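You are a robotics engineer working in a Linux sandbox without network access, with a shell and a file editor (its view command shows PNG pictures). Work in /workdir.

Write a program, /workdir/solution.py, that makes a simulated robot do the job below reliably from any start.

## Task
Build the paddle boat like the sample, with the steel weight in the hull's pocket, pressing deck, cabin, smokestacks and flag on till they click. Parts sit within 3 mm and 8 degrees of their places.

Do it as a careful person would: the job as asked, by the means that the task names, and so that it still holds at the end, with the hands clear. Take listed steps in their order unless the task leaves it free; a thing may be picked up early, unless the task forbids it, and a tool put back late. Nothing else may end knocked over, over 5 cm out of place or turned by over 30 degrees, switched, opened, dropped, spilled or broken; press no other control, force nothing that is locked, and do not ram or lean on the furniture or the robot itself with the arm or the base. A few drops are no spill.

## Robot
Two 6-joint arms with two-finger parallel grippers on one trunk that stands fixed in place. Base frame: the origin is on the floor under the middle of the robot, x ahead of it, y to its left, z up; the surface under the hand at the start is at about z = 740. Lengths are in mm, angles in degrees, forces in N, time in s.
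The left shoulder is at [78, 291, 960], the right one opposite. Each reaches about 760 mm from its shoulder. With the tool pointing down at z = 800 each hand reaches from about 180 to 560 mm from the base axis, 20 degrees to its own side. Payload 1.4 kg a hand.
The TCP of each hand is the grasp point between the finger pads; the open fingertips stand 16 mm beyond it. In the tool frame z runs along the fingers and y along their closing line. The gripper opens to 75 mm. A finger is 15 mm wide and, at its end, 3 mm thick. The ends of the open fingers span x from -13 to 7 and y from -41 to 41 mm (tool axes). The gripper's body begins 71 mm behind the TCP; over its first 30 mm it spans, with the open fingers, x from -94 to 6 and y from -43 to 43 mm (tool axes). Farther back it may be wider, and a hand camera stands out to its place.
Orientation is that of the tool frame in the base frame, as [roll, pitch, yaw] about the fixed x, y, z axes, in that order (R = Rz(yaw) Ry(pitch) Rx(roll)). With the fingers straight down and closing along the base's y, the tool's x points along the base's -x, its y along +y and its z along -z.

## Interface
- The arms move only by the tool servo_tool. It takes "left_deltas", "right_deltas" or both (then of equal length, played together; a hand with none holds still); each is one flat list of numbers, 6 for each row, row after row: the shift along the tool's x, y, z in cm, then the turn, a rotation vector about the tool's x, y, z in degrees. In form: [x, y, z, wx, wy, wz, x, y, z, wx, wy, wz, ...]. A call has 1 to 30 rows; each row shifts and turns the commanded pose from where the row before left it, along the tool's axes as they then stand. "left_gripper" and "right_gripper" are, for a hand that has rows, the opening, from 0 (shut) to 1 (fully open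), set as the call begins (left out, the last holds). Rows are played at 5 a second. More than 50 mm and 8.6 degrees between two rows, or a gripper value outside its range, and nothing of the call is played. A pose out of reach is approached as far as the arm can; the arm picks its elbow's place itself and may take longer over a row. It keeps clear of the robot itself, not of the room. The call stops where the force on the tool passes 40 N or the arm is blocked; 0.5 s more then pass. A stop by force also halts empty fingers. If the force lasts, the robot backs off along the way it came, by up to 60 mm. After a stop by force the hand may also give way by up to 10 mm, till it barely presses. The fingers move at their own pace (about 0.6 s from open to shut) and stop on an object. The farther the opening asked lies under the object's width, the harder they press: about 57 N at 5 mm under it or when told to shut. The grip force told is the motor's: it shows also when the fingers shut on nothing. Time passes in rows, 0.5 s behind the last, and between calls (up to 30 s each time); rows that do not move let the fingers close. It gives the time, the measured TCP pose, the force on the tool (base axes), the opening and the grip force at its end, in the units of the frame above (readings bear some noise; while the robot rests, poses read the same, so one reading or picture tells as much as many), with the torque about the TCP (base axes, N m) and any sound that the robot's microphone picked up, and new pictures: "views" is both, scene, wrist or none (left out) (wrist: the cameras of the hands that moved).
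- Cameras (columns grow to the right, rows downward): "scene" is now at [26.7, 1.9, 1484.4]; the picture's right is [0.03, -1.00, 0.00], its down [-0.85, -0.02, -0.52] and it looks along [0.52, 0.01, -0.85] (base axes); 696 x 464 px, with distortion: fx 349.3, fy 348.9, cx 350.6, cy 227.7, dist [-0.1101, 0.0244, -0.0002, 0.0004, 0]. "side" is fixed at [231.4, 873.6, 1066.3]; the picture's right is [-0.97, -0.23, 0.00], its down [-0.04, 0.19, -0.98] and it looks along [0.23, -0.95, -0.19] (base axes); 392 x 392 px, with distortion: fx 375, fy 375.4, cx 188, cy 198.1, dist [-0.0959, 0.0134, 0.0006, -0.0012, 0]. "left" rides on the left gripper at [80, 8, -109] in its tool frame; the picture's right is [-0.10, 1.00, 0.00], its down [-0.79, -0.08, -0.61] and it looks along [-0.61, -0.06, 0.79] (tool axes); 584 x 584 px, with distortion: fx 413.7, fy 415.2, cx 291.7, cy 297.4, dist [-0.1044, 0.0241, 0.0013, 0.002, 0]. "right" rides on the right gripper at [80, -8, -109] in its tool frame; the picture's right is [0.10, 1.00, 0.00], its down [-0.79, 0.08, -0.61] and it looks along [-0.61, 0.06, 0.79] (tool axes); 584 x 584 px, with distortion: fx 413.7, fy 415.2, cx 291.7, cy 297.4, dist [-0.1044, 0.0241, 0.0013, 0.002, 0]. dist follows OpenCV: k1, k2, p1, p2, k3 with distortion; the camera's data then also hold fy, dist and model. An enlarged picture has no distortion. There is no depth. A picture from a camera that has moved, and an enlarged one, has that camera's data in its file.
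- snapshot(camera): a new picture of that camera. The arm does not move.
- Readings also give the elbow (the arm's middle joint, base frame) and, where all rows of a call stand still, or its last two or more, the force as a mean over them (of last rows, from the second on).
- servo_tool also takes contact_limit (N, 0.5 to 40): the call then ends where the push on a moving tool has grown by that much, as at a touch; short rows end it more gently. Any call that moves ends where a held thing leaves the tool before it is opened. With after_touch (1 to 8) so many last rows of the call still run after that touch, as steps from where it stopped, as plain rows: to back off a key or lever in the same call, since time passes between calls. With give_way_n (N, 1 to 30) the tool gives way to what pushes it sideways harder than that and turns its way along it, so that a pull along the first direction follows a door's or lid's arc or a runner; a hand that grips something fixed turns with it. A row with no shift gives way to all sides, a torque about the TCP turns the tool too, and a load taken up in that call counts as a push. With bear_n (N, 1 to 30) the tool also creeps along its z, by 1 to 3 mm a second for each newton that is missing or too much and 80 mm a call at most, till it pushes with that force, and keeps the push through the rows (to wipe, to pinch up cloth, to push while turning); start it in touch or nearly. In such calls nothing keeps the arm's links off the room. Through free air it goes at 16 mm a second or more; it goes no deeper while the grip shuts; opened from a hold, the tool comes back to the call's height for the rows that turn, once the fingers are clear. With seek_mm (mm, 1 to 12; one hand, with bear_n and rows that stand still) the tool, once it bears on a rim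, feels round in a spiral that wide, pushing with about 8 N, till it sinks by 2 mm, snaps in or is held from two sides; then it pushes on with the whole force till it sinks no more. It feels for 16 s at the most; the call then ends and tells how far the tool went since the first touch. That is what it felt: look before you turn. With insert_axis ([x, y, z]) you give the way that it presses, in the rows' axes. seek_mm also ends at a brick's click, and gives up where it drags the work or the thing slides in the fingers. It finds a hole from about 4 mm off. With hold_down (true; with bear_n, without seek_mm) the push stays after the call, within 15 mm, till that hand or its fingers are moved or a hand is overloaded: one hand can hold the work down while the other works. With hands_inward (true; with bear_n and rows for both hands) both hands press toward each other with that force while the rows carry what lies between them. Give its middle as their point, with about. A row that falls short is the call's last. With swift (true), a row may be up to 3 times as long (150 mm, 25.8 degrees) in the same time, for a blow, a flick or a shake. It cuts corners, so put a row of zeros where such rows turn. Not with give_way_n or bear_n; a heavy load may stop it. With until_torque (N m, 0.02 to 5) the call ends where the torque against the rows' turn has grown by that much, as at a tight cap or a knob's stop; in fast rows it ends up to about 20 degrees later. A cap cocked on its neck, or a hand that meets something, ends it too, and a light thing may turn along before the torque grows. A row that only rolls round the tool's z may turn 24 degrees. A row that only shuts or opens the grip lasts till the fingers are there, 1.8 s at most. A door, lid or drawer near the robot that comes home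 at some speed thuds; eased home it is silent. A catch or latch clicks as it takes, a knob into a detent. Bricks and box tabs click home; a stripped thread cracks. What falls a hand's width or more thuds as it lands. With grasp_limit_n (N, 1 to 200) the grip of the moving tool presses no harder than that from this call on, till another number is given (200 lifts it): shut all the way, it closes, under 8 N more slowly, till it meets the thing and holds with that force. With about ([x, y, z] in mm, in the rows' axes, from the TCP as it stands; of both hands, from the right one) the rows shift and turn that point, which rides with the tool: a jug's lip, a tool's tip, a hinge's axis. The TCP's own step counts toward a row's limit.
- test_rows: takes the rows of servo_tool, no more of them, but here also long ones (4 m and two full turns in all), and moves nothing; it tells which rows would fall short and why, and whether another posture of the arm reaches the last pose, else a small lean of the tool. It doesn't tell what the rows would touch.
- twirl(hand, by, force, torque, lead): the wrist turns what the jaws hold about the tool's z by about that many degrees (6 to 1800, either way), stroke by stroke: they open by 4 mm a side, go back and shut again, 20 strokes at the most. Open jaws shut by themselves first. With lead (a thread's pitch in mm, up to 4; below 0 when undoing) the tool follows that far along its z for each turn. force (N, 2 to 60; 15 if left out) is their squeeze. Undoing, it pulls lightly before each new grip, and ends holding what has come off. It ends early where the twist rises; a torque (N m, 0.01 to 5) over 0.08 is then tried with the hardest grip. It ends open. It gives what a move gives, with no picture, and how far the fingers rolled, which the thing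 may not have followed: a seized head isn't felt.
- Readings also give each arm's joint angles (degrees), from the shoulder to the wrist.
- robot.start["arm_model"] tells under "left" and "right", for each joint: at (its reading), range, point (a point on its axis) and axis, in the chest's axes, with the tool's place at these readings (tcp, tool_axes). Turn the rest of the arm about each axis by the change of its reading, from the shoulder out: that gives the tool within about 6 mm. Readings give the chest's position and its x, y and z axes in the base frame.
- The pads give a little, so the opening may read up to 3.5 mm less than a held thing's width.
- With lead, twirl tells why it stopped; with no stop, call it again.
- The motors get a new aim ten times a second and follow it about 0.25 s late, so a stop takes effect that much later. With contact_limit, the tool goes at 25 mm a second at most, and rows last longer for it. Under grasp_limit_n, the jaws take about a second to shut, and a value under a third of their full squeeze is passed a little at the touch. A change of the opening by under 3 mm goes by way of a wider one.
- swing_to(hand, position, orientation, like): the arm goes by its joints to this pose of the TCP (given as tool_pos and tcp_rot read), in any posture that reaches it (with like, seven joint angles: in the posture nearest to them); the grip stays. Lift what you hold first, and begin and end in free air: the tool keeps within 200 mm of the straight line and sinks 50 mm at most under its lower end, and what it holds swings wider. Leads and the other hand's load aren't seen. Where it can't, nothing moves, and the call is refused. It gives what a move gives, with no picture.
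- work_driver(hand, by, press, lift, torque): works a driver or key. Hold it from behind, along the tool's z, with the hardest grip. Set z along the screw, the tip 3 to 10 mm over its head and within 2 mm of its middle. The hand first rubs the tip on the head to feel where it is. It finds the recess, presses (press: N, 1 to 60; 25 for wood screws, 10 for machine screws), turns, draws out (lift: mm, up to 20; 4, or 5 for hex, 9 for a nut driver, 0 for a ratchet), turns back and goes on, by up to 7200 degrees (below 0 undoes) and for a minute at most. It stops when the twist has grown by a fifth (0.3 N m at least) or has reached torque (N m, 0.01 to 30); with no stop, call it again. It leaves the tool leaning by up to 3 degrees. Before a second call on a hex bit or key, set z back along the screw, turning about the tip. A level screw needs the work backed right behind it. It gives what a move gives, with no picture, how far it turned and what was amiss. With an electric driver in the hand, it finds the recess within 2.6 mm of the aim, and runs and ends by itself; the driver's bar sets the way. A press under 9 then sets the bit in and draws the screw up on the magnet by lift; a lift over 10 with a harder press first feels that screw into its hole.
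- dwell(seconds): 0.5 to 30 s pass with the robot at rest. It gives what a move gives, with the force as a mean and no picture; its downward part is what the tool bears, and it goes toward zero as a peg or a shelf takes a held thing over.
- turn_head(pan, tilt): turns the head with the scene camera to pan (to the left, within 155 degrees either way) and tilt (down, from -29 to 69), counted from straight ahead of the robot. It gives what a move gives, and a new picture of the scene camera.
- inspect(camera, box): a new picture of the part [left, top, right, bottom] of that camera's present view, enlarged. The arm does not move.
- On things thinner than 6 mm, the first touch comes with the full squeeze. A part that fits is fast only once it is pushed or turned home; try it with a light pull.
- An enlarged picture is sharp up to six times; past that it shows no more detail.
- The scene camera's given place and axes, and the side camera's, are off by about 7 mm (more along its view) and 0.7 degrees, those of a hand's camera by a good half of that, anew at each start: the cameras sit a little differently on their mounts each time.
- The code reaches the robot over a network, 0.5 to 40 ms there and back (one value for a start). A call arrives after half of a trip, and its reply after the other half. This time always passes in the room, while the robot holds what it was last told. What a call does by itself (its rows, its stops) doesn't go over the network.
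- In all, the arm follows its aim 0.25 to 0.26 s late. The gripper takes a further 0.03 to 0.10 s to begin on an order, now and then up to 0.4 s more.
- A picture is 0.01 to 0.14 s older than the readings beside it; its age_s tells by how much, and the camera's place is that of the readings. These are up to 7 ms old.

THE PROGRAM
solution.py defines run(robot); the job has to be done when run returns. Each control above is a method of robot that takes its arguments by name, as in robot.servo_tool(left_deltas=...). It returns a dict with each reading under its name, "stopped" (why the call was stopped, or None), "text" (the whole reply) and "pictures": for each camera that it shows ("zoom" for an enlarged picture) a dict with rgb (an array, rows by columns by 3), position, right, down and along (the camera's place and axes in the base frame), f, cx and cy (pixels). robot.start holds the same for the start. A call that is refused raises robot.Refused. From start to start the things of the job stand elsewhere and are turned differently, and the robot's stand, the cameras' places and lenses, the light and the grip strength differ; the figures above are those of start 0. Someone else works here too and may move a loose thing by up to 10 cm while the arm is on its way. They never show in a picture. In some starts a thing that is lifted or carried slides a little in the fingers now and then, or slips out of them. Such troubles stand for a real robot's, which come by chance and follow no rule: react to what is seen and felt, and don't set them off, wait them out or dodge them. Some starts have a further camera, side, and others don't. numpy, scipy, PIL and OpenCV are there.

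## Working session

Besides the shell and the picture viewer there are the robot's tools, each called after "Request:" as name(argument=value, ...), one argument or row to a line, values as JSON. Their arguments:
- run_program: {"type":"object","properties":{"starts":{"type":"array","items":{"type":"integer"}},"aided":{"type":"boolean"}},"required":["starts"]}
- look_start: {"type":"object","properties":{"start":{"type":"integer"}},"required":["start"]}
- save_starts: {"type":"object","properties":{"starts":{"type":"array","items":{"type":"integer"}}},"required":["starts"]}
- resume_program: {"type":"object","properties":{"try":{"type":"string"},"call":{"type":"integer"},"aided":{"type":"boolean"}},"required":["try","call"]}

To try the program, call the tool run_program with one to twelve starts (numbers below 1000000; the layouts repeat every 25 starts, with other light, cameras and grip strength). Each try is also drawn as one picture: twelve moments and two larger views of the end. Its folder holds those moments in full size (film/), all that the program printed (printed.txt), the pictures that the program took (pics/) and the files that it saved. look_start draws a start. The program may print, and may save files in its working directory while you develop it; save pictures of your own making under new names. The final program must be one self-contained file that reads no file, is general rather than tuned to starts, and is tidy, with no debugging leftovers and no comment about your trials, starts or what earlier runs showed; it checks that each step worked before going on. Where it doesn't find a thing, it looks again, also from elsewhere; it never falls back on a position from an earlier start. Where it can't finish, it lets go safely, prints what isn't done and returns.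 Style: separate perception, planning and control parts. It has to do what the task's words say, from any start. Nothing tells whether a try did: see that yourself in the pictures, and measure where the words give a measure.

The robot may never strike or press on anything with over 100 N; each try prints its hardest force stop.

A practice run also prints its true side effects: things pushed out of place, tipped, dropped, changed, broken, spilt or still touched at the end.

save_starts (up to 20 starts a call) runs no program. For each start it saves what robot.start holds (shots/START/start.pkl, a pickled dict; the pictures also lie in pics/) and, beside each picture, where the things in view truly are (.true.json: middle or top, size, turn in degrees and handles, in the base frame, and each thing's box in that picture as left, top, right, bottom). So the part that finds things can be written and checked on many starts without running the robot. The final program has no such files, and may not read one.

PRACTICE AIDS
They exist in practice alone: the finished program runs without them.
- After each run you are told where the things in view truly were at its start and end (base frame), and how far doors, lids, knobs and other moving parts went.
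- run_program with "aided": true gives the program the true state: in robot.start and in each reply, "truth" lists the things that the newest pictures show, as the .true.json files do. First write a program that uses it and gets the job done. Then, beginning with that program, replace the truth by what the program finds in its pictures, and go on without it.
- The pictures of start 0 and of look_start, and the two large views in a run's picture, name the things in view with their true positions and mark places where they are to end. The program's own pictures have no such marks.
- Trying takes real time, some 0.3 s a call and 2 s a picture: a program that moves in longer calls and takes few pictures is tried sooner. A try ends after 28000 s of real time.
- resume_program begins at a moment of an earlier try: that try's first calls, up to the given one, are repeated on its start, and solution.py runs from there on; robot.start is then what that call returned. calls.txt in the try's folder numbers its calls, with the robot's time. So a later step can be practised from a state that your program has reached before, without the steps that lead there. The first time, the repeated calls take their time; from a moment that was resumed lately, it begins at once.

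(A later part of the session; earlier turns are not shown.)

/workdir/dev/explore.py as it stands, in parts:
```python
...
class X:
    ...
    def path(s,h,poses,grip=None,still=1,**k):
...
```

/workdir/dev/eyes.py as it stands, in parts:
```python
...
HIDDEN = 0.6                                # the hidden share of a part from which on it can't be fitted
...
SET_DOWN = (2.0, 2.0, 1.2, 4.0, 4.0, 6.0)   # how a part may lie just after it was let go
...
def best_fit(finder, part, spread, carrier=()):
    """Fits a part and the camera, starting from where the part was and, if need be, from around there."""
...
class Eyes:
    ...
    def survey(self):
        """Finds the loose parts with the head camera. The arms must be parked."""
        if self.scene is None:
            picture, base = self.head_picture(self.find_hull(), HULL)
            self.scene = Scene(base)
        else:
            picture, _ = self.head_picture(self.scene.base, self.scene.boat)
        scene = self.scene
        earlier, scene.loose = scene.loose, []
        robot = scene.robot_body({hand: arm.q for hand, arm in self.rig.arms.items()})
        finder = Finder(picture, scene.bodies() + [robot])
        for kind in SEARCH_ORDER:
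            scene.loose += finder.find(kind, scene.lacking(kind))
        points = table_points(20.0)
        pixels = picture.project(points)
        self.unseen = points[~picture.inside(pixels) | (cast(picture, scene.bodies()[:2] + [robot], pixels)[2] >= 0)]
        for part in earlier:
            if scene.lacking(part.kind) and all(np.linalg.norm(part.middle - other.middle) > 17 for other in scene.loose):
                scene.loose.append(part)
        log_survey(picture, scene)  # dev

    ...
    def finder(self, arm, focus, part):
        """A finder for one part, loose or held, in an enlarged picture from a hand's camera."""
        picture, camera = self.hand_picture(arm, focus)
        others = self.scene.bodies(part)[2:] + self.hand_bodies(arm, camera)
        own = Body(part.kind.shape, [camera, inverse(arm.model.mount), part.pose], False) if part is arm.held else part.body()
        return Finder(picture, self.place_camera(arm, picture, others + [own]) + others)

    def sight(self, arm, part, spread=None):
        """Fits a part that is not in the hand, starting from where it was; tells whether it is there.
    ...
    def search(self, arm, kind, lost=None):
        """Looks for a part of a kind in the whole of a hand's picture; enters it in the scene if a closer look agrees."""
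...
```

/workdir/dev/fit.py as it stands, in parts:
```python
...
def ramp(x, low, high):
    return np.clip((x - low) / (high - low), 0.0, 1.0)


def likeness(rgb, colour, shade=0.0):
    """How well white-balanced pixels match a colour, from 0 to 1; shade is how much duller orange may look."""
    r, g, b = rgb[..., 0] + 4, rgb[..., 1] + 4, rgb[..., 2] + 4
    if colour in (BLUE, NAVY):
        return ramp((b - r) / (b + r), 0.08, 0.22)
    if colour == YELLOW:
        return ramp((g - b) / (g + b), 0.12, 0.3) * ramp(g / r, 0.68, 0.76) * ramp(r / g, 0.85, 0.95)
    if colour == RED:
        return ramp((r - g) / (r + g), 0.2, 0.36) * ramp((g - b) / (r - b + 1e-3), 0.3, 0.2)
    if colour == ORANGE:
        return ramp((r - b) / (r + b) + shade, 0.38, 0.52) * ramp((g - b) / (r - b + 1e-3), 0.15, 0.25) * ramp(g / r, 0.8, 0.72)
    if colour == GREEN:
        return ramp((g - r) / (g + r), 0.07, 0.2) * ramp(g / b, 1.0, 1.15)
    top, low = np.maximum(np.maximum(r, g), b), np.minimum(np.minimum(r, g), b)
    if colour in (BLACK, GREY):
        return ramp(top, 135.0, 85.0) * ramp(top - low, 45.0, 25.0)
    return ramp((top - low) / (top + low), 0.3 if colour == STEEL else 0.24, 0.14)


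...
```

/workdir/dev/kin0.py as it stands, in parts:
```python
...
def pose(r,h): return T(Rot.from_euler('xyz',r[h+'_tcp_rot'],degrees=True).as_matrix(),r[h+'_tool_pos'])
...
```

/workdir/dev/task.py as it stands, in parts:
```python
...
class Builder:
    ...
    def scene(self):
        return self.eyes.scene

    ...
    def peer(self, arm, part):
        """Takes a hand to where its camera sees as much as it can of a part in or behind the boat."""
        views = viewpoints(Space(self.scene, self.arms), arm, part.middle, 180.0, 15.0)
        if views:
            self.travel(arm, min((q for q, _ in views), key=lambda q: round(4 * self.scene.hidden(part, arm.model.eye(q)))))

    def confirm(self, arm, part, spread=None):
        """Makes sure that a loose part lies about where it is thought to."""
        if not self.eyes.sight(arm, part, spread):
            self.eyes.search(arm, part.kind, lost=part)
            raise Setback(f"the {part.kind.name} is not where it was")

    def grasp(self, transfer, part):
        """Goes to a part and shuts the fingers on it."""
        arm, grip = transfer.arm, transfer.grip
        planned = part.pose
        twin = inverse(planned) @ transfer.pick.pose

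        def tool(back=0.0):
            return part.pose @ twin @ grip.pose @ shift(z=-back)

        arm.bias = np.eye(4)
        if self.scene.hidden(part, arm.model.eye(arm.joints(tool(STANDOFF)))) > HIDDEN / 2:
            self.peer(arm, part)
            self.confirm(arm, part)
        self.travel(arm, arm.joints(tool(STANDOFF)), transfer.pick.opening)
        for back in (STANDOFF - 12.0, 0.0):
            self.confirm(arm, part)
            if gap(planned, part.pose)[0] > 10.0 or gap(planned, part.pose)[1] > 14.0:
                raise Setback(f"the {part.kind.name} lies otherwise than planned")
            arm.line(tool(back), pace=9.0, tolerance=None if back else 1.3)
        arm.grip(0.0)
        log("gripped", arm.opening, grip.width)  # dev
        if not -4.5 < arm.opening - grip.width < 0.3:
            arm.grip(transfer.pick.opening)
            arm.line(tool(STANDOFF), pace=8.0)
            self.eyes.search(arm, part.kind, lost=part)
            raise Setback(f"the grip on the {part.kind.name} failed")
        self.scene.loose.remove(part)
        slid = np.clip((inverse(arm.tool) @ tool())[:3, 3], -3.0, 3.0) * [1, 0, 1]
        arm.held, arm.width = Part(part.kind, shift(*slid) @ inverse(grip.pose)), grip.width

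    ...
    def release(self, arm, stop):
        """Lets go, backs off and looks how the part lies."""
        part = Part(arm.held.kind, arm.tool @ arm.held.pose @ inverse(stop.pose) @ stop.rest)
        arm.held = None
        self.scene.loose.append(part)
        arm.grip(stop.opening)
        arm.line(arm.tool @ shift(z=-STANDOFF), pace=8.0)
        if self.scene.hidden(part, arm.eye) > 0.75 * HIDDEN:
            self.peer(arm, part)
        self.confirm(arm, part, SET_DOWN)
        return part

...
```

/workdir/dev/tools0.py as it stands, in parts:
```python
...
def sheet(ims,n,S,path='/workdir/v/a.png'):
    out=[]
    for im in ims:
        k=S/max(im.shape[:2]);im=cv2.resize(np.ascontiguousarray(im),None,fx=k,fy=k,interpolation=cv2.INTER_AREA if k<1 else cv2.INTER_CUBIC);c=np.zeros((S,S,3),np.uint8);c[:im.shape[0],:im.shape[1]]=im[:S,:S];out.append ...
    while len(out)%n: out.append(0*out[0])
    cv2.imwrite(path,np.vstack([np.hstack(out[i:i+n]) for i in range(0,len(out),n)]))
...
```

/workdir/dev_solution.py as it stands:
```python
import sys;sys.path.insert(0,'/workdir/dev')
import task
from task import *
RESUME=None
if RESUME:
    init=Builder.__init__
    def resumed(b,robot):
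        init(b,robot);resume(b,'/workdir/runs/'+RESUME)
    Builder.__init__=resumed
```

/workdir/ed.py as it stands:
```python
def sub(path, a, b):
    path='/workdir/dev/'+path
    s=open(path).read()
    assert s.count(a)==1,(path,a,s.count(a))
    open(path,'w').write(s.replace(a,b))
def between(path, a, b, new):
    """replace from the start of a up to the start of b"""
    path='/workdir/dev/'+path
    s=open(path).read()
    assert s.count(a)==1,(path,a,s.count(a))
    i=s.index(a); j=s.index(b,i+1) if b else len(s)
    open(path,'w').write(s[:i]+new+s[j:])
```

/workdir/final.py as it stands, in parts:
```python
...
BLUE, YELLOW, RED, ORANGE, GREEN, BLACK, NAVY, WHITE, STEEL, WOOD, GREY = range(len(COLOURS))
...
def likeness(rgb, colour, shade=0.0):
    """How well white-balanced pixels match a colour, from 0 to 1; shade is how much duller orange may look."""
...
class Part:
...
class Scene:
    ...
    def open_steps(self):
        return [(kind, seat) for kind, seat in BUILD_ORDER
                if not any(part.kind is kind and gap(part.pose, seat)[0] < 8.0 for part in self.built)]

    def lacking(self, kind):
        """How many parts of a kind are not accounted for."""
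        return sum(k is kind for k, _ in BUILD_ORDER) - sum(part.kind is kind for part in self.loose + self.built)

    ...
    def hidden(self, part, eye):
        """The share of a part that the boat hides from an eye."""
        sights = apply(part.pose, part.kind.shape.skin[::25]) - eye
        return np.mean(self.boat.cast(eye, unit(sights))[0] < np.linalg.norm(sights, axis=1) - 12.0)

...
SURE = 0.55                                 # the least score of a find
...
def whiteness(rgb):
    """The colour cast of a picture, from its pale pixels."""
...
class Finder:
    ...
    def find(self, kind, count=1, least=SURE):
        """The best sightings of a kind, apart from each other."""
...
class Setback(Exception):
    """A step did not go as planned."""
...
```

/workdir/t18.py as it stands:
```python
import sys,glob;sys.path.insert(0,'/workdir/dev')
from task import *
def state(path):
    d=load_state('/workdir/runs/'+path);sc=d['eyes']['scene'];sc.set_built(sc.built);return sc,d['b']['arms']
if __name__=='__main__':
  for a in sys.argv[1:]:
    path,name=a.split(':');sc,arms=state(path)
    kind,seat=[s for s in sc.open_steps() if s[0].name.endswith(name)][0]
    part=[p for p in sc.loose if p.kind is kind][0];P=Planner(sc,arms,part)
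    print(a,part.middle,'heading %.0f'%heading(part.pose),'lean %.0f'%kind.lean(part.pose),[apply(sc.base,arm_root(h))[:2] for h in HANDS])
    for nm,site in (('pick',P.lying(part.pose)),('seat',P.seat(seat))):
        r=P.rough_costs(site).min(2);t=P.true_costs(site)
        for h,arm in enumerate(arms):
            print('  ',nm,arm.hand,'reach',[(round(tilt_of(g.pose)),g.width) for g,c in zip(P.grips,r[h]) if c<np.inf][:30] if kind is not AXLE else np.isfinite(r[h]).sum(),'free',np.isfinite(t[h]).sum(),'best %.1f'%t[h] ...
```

Request:
run_program(
  starts=[213,219],
)

```text
start 213: the program ran to its end; ended at 1812 s after 870 calls; force stops 0; side effects: none; picture: runs/028_start213/film.png
truly, at the start (base frame, mm): steel weight middle [515.0, -70.0, 745.0], turned 43.0 degrees; paddle wheel axle middle [699.0, -81.0, 770.0], turned 31.0 degrees; orange life ring middle [190.0, -546.0, 757.0], turned 0.0 degrees; white deck middle [668.0, -303.0, 764.0], turned 19.0 degrees; yellow cabin middle [446.0, -196.0, 768.0], turned -3.0 degrees; red smokestack middle [175.0, -460.0, 765.0], turned -74.0 degrees; red smokestack middle [361.0, -303.0, 765.0], turned -111.0 degrees; green flag middle [241.0, -388.0, 775.0], turned 89.0 degrees; sample boat middle [355.0, -557.0, 793.0], turned -135.0 degrees; boat work board middle [472.0, -331.0, 750.0], turned -135.0 degrees; blue hull middle [482.0, -331.0, 766.0], turned -135.0 degrees
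truly, at the end (base frame, mm): steel weight middle [495.0, -316.0, 761.0], turned 45.0 degrees; paddle wheel axle middle [495.0, -317.0, 772.0], turned -135.0 degrees; orange life ring middle [522.0, -289.0, 788.0], turned 71.0 degrees; white deck middle [482.0, -330.0, 788.0], turned -135.0 degrees; yellow cabin middle [487.0, -326.0, 799.0], turned 45.0 degrees; red smokestack middle [476.0, -336.0, 821.0], turned -3.0 degrees; red smokestack middle [497.0, -315.0, 821.0], turned -114.0 degrees; green flag middle [241.0, -388.0, 775.0], turned 89.0 degrees
Setback: the smokestack is not where it was.
Setback: the smokestack was not found.
Setback: the smokestack was not found.
Setback: the smokestack was not found.
Setback: the smokestack was not found.
Setback: the smokestack was not found.
Setback: the smokestack was not found.
Setback: the smokestack was not found.
Setback: the smokestack was not found.
Stopped: the smokestack could not be fitted.
Not done: smokestack, flag.

start 219: the program ran to its end; ended at 473 s after 301 calls; force stops 0; side effects: none; picture: runs/028_start219/film.png
truly, at the start (base frame, mm): steel weight middle [448.0, -39.0, 757.0], turned -125.0 degrees; paddle wheel axle middle [473.0, 351.0, 770.0], turned -19.0 degrees; orange life ring middle [540.0, -305.0, 757.0], turned -99.0 degrees; white deck middle [617.0, 341.0, 764.0], turned 123.0 degrees; yellow cabin middle [469.0, 122.0, 768.0], turned 175.0 degrees; red smokestack middle [689.0, 146.0, 765.0], turned 142.0 degrees; red smokestack middle [426.0, -202.0, 749.0], turned -92.0 degrees; green flag middle [666.0, -74.0, 775.0], turned -153.0 degrees; red pennant middle [470.0, 495.0, 782.0], turned -90.0 degrees; yellow hopper middle [540.0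, 498.0, 773.0], turned -90.0 degrees; purple pail middle [472.0, 632.0, 766.0], turned -90.0 degrees; white catch pan middle [480.0, 705.0, 760.0], turned -2.0 degrees; sample mill middle [643.0, 539.0, 878.0], turned -90.0 degrees; sample boat middle [645.0, -193.0, 793.0], turned -90.0 degrees
truly, at the end (base frame, mm): steel weight middle [575.0, 76.0, 761.0], turned -90.0 degrees; paddle wheel axle middle [575.0, 75.0, 772.0], turned -90.0 degrees; orange life ring middle [576.0, 116.0, 788.0], turned -37.0 degrees; white deck middle [574.0, 57.0, 788.0], turned -90.0 degrees; yellow cabin middle [574.0, 64.0, 799.0], turned -90.0 degrees; red smokestack middle [574.0, 79.0, 821.0], turned 143.0 degrees; red smokestack middle [574.0, 49.0, 821.0], turned 112.0 degrees; green flag middle [575.0, 5.0, 807.0], turned -89.0 degrees
Setback: the smokestack is not where it was.
The boat is built.
```

```bash
cd /workdir; cp dev_solution.py solution.py; grep -n turn_head runs/028_start213/calls.txt | head -4; ls runs/028_start213/pics | grep png | awk 'NR>=85 && NR<=125' | tr '\n' ' '; ls runs/028_start213/pics | wc -l
```

```text
5:5 8.5 s turn_head
6:6 10.8 s turn_head
192:192 291.0 s turn_head
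247:247 378.8 s turn_head
246_right.png 247_zoom.png 249_zoom.png 251_zoom.png 260_zoom.png 264_zoom.png 266_zoom.png 269_zoom.png 275_zoom.png 278_zoom.png 279_right.png 281_scene.png 282_zoom.png 283_zoom.png 284_zoom.png 285_zoom.png 286_zoom.png 287_zoom.png 289_right.png 292_right.png 295_right.png 298_right.png 300_right.png 302_right.png 305_right.png 307_right.png 309_right.png 311_right.png 313_right.png 317_left.png 320_right.png 322_right.png 324_right.png 326_right.png 328_right.png 332_left.png 335_right.png 337_right.png 339_right.png 342_right.png 345_left.png 798
```

```bash
cd /workdir; python - <<'EOF'
import cv2,sys;sys.path.insert(0,'dev')
from tools0 import sheet
sheet([cv2.imread('runs/028_start213/pics/%s.png'%n)[::-1,::-1].copy() for n in ('264_zoom','266_zoom','269_zoom','275_zoom','278_zoom','279_right')],3,400)
EOF
```

```text
(no output)
```

View /workdir/v/a.png

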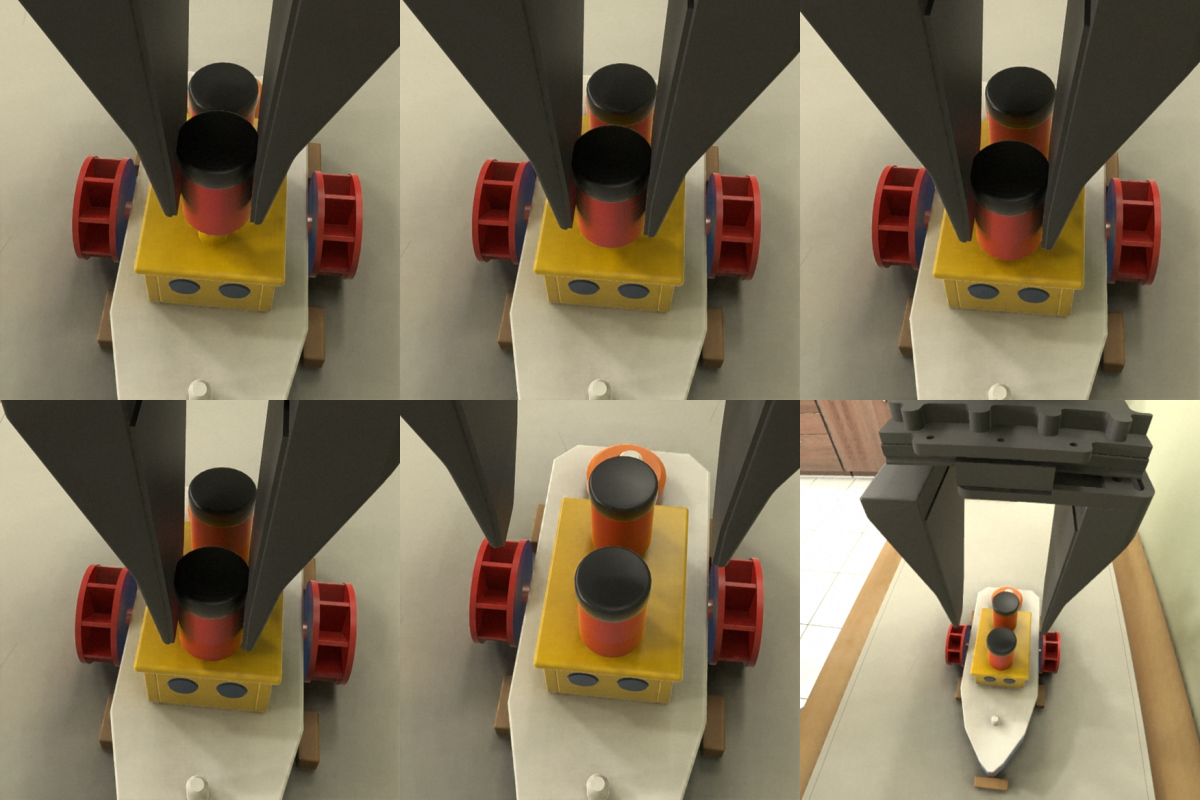

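```bash
cd /workdir; python - <<'EOF'
import cv2,sys,numpy as np;sys.path.insert(0,'dev')
from task import *
im=cv2.imread('runs/028_start213/pics/278_zoom.png')[::-1,::-1,::-1];k=im.shape[0]/400
w=whiteness(cv2.imread('runs/028_start213/pics/279_right.png')[...,::-1]);print(w)
for x,y in ((185,215),(190,230),(212,228),(212,242),(212,250),(235,228),(242,215),(222,135),(200,120),(110,200),(160,240),(195,70)):
    c=im[int(y*k),int(x*k)]/w;r,g,b=c+4;print(x,y,c,'%.2f %.2f'%((r-g)/(r+g),(g-b)/(r-b)),likeness(c,RED),likeness(c,ORANGE))
EOF
grep -n "snapshot\|turn_head" runs/028_start219/calls.txt | tr '\n' ';'; ls runs/028_start219/pics | grep "left.png\|right.png" | tr '\n' ' '
```

```text
[1.1 1.  0.9]
185 215 [177.   78.9  46.8] 0.37 0.25 0.5393641263877181 0.9606358736122819
190 230 [161.4  70.2  45.7] 0.38 0.21 0.8798902509005423 0.6201097490994578
212 228 [124.5  54.8  50.3] 0.37 0.06 1.0 0.0
212 242 [120.8  55.8  45.7] 0.35 0.13 0.9509481245073463 0.0
212 250 [117.1  50.   29.7] 0.38 0.23 0.6755028173740125 0.8244971826259875
235 228 [119.9  58.7  29.7] 0.33 0.32 0.0 1.0
242 215 [130.9  73.1  33.1] 0.27 0.41 0.0 1.0
222 135 [86.7 32.7  8. ] 0.42 0.31 0.0 1.0
200 120 [135.6  54.8  29.7] 0.41 0.24 0.6261056669509889 0.8738943330490112
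110 200 [130.   42.3  34.3] 0.49 0.08 1.0 0.0
160 240 [178.  141.4  38.8] 0.11 0.74 0.0 0.01150397364746424
195 70 [59.9 55.8 57.1] 0.03 -0.47 0.0 0.0
5:5 7.5 s turn_head;6:6 9.3 s turn_head;14:14 18.4 s snapshot;16:16 24.0 s snapshot;19:19 32.9 s snapshot;22:22 42.9 s snapshot;25:25 51.2 s snapshot;27:27 55.3 s snapshot;228:228 369.9 s snapshot;295:295 472.4 s turn_head;000_left.png 000_right.png 016_left.png 019_left.png 023_left.png 028_right.png 032_right.png 035_right.png 261_right.png 
```

```bash
cd /workdir; ls runs/028_start219/pics | grep png | awk -F_ '$1>=245 && $1<=275' | tr '\n' ' '; python - <<'EOF'
import cv2,sys,glob;sys.path.insert(0,'dev')
from tools0 import sheet
fs=sorted(glob.glob('runs/028_start219/pics/*.png'));i=[k for k,f in enumerate(fs) if '261_right' in f][0]
sheet([cv2.imread(f)[::-1,::-1].copy() for f in fs[i-3:i+3]],3,330)
EOF
```

```text
247_zoom.png 249_zoom.png 256_zoom.png 260_zoom.png 261_right.png 262_zoom.png 266_zoom.png 268_zoom.png 273_zoom.png 
```

View /workdir/v/a.png

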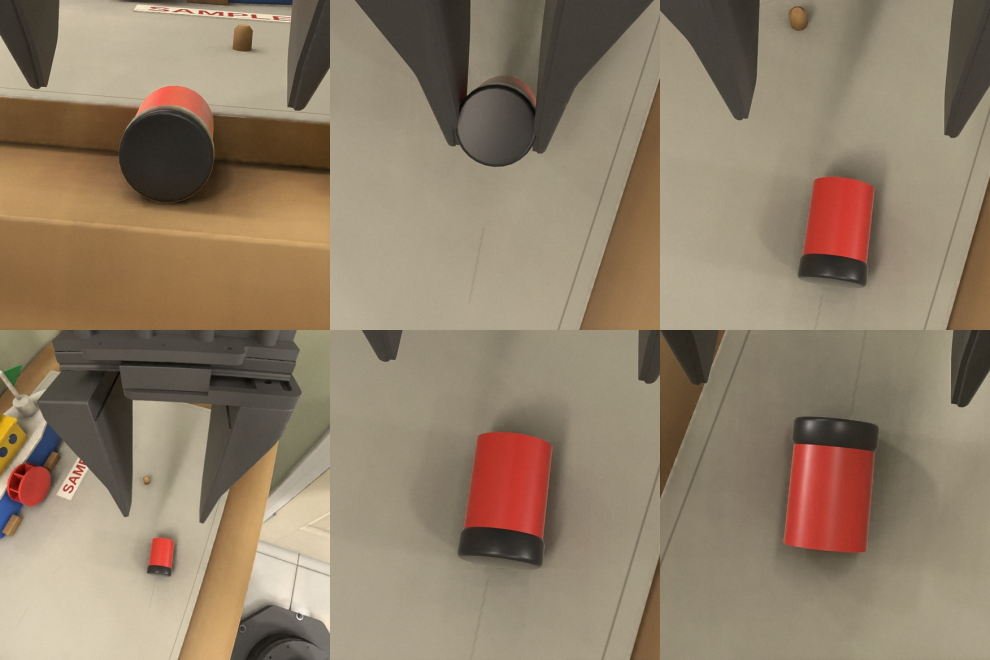

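```bash
cd /workdir; grep -l "left the tool\|LOST" runs/*/log.txt; for f in $(grep -l "left the tool\|LOST" runs/*/log.txt); do echo $f; grep -v "nudge\|camera\|placed\|checkpoint" $f | grep -B3 -A3 "left the tool" | sed -e 's/  */ /g' | cut -c1-150 | grep "gripped\|left the tool\|LOST\|sight\|lined" | head -12; done
```

```text
runs/015_start0/log.txt
runs/016_start0/log.txt
runs/017_start0/log.txt
runs/025_start119/log.txt
runs/015_start0/log.txt
 28 60 sight steel weight 0.79 1 [-0.3 0.3 -0.3 -0.5 0.7 -0.6] [60.6]
 32 64 gripped 17.10 18
 34 67 >> stopped in row 1 (left hand): the held thing left the tool; the commanded pose is now the measured one
 34 67 SETBACK stopped in row 1 (left hand): the held thing left the tool; the commanded pose is now the measured one
runs/016_start0/log.txt
 28 59 sight steel weight 0.96 1 [-0. -0.1 -0.1 0.1 0.1 -0.2] [65.2]
 33 65 gripped 17.10 18
 35 67 >> stopped in row 2 (left hand): the held thing left the tool; the commanded pose is now the measured one
 35 67 SETBACK stopped in row 2 (left hand): the held thing left the tool; the commanded pose is now the measured one
runs/017_start0/log.txt
 28 59 sight steel weight 0.95 1 [ 0. -0. -0. 0.1 0.2 0. ] [65.7]
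 34 66 gripped 17.10 18
 36 69 >> stopped in row 8 (left hand): the held thing left the tool; the commanded pose is now the measured one
 36 69 SETBACK stopped in row 8 (left hand): the held thing left the tool; the commanded pose is now the measured one
 36 69 LOST [ 11.8 -96. 48.8 1. ]
runs/025_start119/log.txt
 85 135 sight deck 0.94 [ 0.2 -0.2 -0. -0.2 -0.1 -0.1] [93.6 67. 57.7]
 88 139 gripped 6.60 8
 90 144 >> stopped in row 16 (left hand): the held thing left the tool; the commanded pose is now the measured one
 90 144 SETBACK stopped in row 16 (left hand): the held thing left the tool; the commanded pose is now the measured one
 90 144 LOST [-216.4 -14.9 50.3 1. ]
```

```bash
cd /workdir; python - <<'EOF'
from ed import *
sub('fit.py','''        return ramp((r - g) / (r + g), 0.2, 0.36) * ramp((g - b) / (r - b + 1e-3), 0.3, 0.2)''','''        return ramp((r - g) / (r + g) + shade / 2, 0.2, 0.36) * ramp((g - b) / (r - b + 1e-3) - shade, 0.3, 0.2)''')
sub('fit.py','shade is how much duller orange may look.','shade is how far off red and orange may look.')
sub('eyes.py','''            scene.loose += finder.find(kind, scene.lacking(kind))
''','''            scene.loose += finder.find(kind, scene.lacking(kind))
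        for kind, seat in scene.open_steps()[:1]:
            if scene.lacking(kind):
                seen = best_fit(finder, Part(kind, seat), SET_DOWN)
                log("at seat", kind.name, seen.score, seen.pose[:3, 3] - seat[:3, 3])  # dev
                scene.loose += [seen] if seen.score > SURE else []
''')
between('task.py','    def confirm(self','    def grasp','''    def confirm(self, arm, part, spread=None):
        """Makes sure that a loose part lies about where it is thought to."""
        if not self.eyes.sight(arm, part, spread):
            self.eyes.search(arm, part.kind, lost=part)
            raise Setback(f"the {part.kind.name} is not where it was")

''')
sub('task.py','''        if self.scene.hidden(part, arm.eye) > 0.75 * HIDDEN:
            self.peer(arm, part)
        self.confirm(arm, part, SET_DOWN)
''','''        if self.scene.hidden(part, arm.eye) > 0.75 * HIDDEN or not self.eyes.sight(arm, part, SET_DOWN):
            self.peer(arm, part)
            self.confirm(arm, part, SET_DOWN)
''')
EOF
cat > /tmp/a.py <<'EOF'
import sys;sys.path.insert(0,'/workdir')
from t18 import *
import json
# check the seat fit with hand picture 278 is not available as state; use the head pictures of an earlier dev run instead
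EOF
python t22.py 025_start112 $(ls runs/025_start112/o*smokestack* | sed 's/.*\/o//; s/_.*//' | tr '\n' ' ') | grep sight | cut -c1-90 | tail -8; grep "sight smoke" runs/025_start112/log.txt | tail -8 | cut -c1-90
```

```text
  0     0 sight smokestack 0.93 [ 2.96  1.24 -0.18  1.34  0.   -0.08] [84.01 71.58]
  0     0 sight smokestack 0.92 [-0.11  0.37 -0.01  0.51  0.09 -2.2 ] [83.61 67.94]
  0     0 sight smokestack 0.96 [ 0.6   0.69  0.13  1.63 -0.74  0.1 ] [95.31 68.35]
  0     0 sight smokestack 0.95 [-0.05 -0.05 -0.07  0.    0.03  0.  ] [91.81 59.94]
  0     0 sight smokestack 0.95 [-0.04  0.   -0.03 -0.01 -0.02  0.01] [91.29 63.75]
  0     0 sight smokestack 0.95 [-0.1  -0.04  0.03 -0.04  0.05  0.  ] [88.41 60.76]
  0     0 sight smokestack 0.88 [-0.05 -0.02  0.01  0.01 -0.04  0.01] [77.4  63.83]
  0     0 sight smokestack 0.98 [-0.84 -0.01  0.15 -0.26 -0.41  0.55] [95.49 67.59]
201   274 sight smokestack 0.90 [ 3.   1.2 -0.2  1.4 -0.   0. ] [79.9 71.3]
203   276 sight smokestack 0.90 [-0.1  0.4 -0.   0.5  0.1 -2. ] [78.4 66.9]
208   285 sight smokestack 0.95 [ 0.6  0.7  0.1  1.6 -0.7  0.1] [93.9 66.9]
211   288 sight smokestack 0.95 [-0.1 -0.  -0.1  0.   0.   0. ] [91.9 58.4]
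213   290 sight smokestack 0.95 [-0.  0. -0.  0. -0.  0.] [91.2 62.3]
216   295 sight smokestack 0.93 [-0.1 -0.   0.  -0.   0.   0. ] [84.2 58.1]
219   298 sight smokestack 0.82 [-0.  -0.   0.  -0.  -0.1  0. ] [68.1 62.5]
222   301 sight smokestack 0.89 [-0.7 -0.   0.1 -0.4 -0.7  0.2] [82.8 65.5]
```

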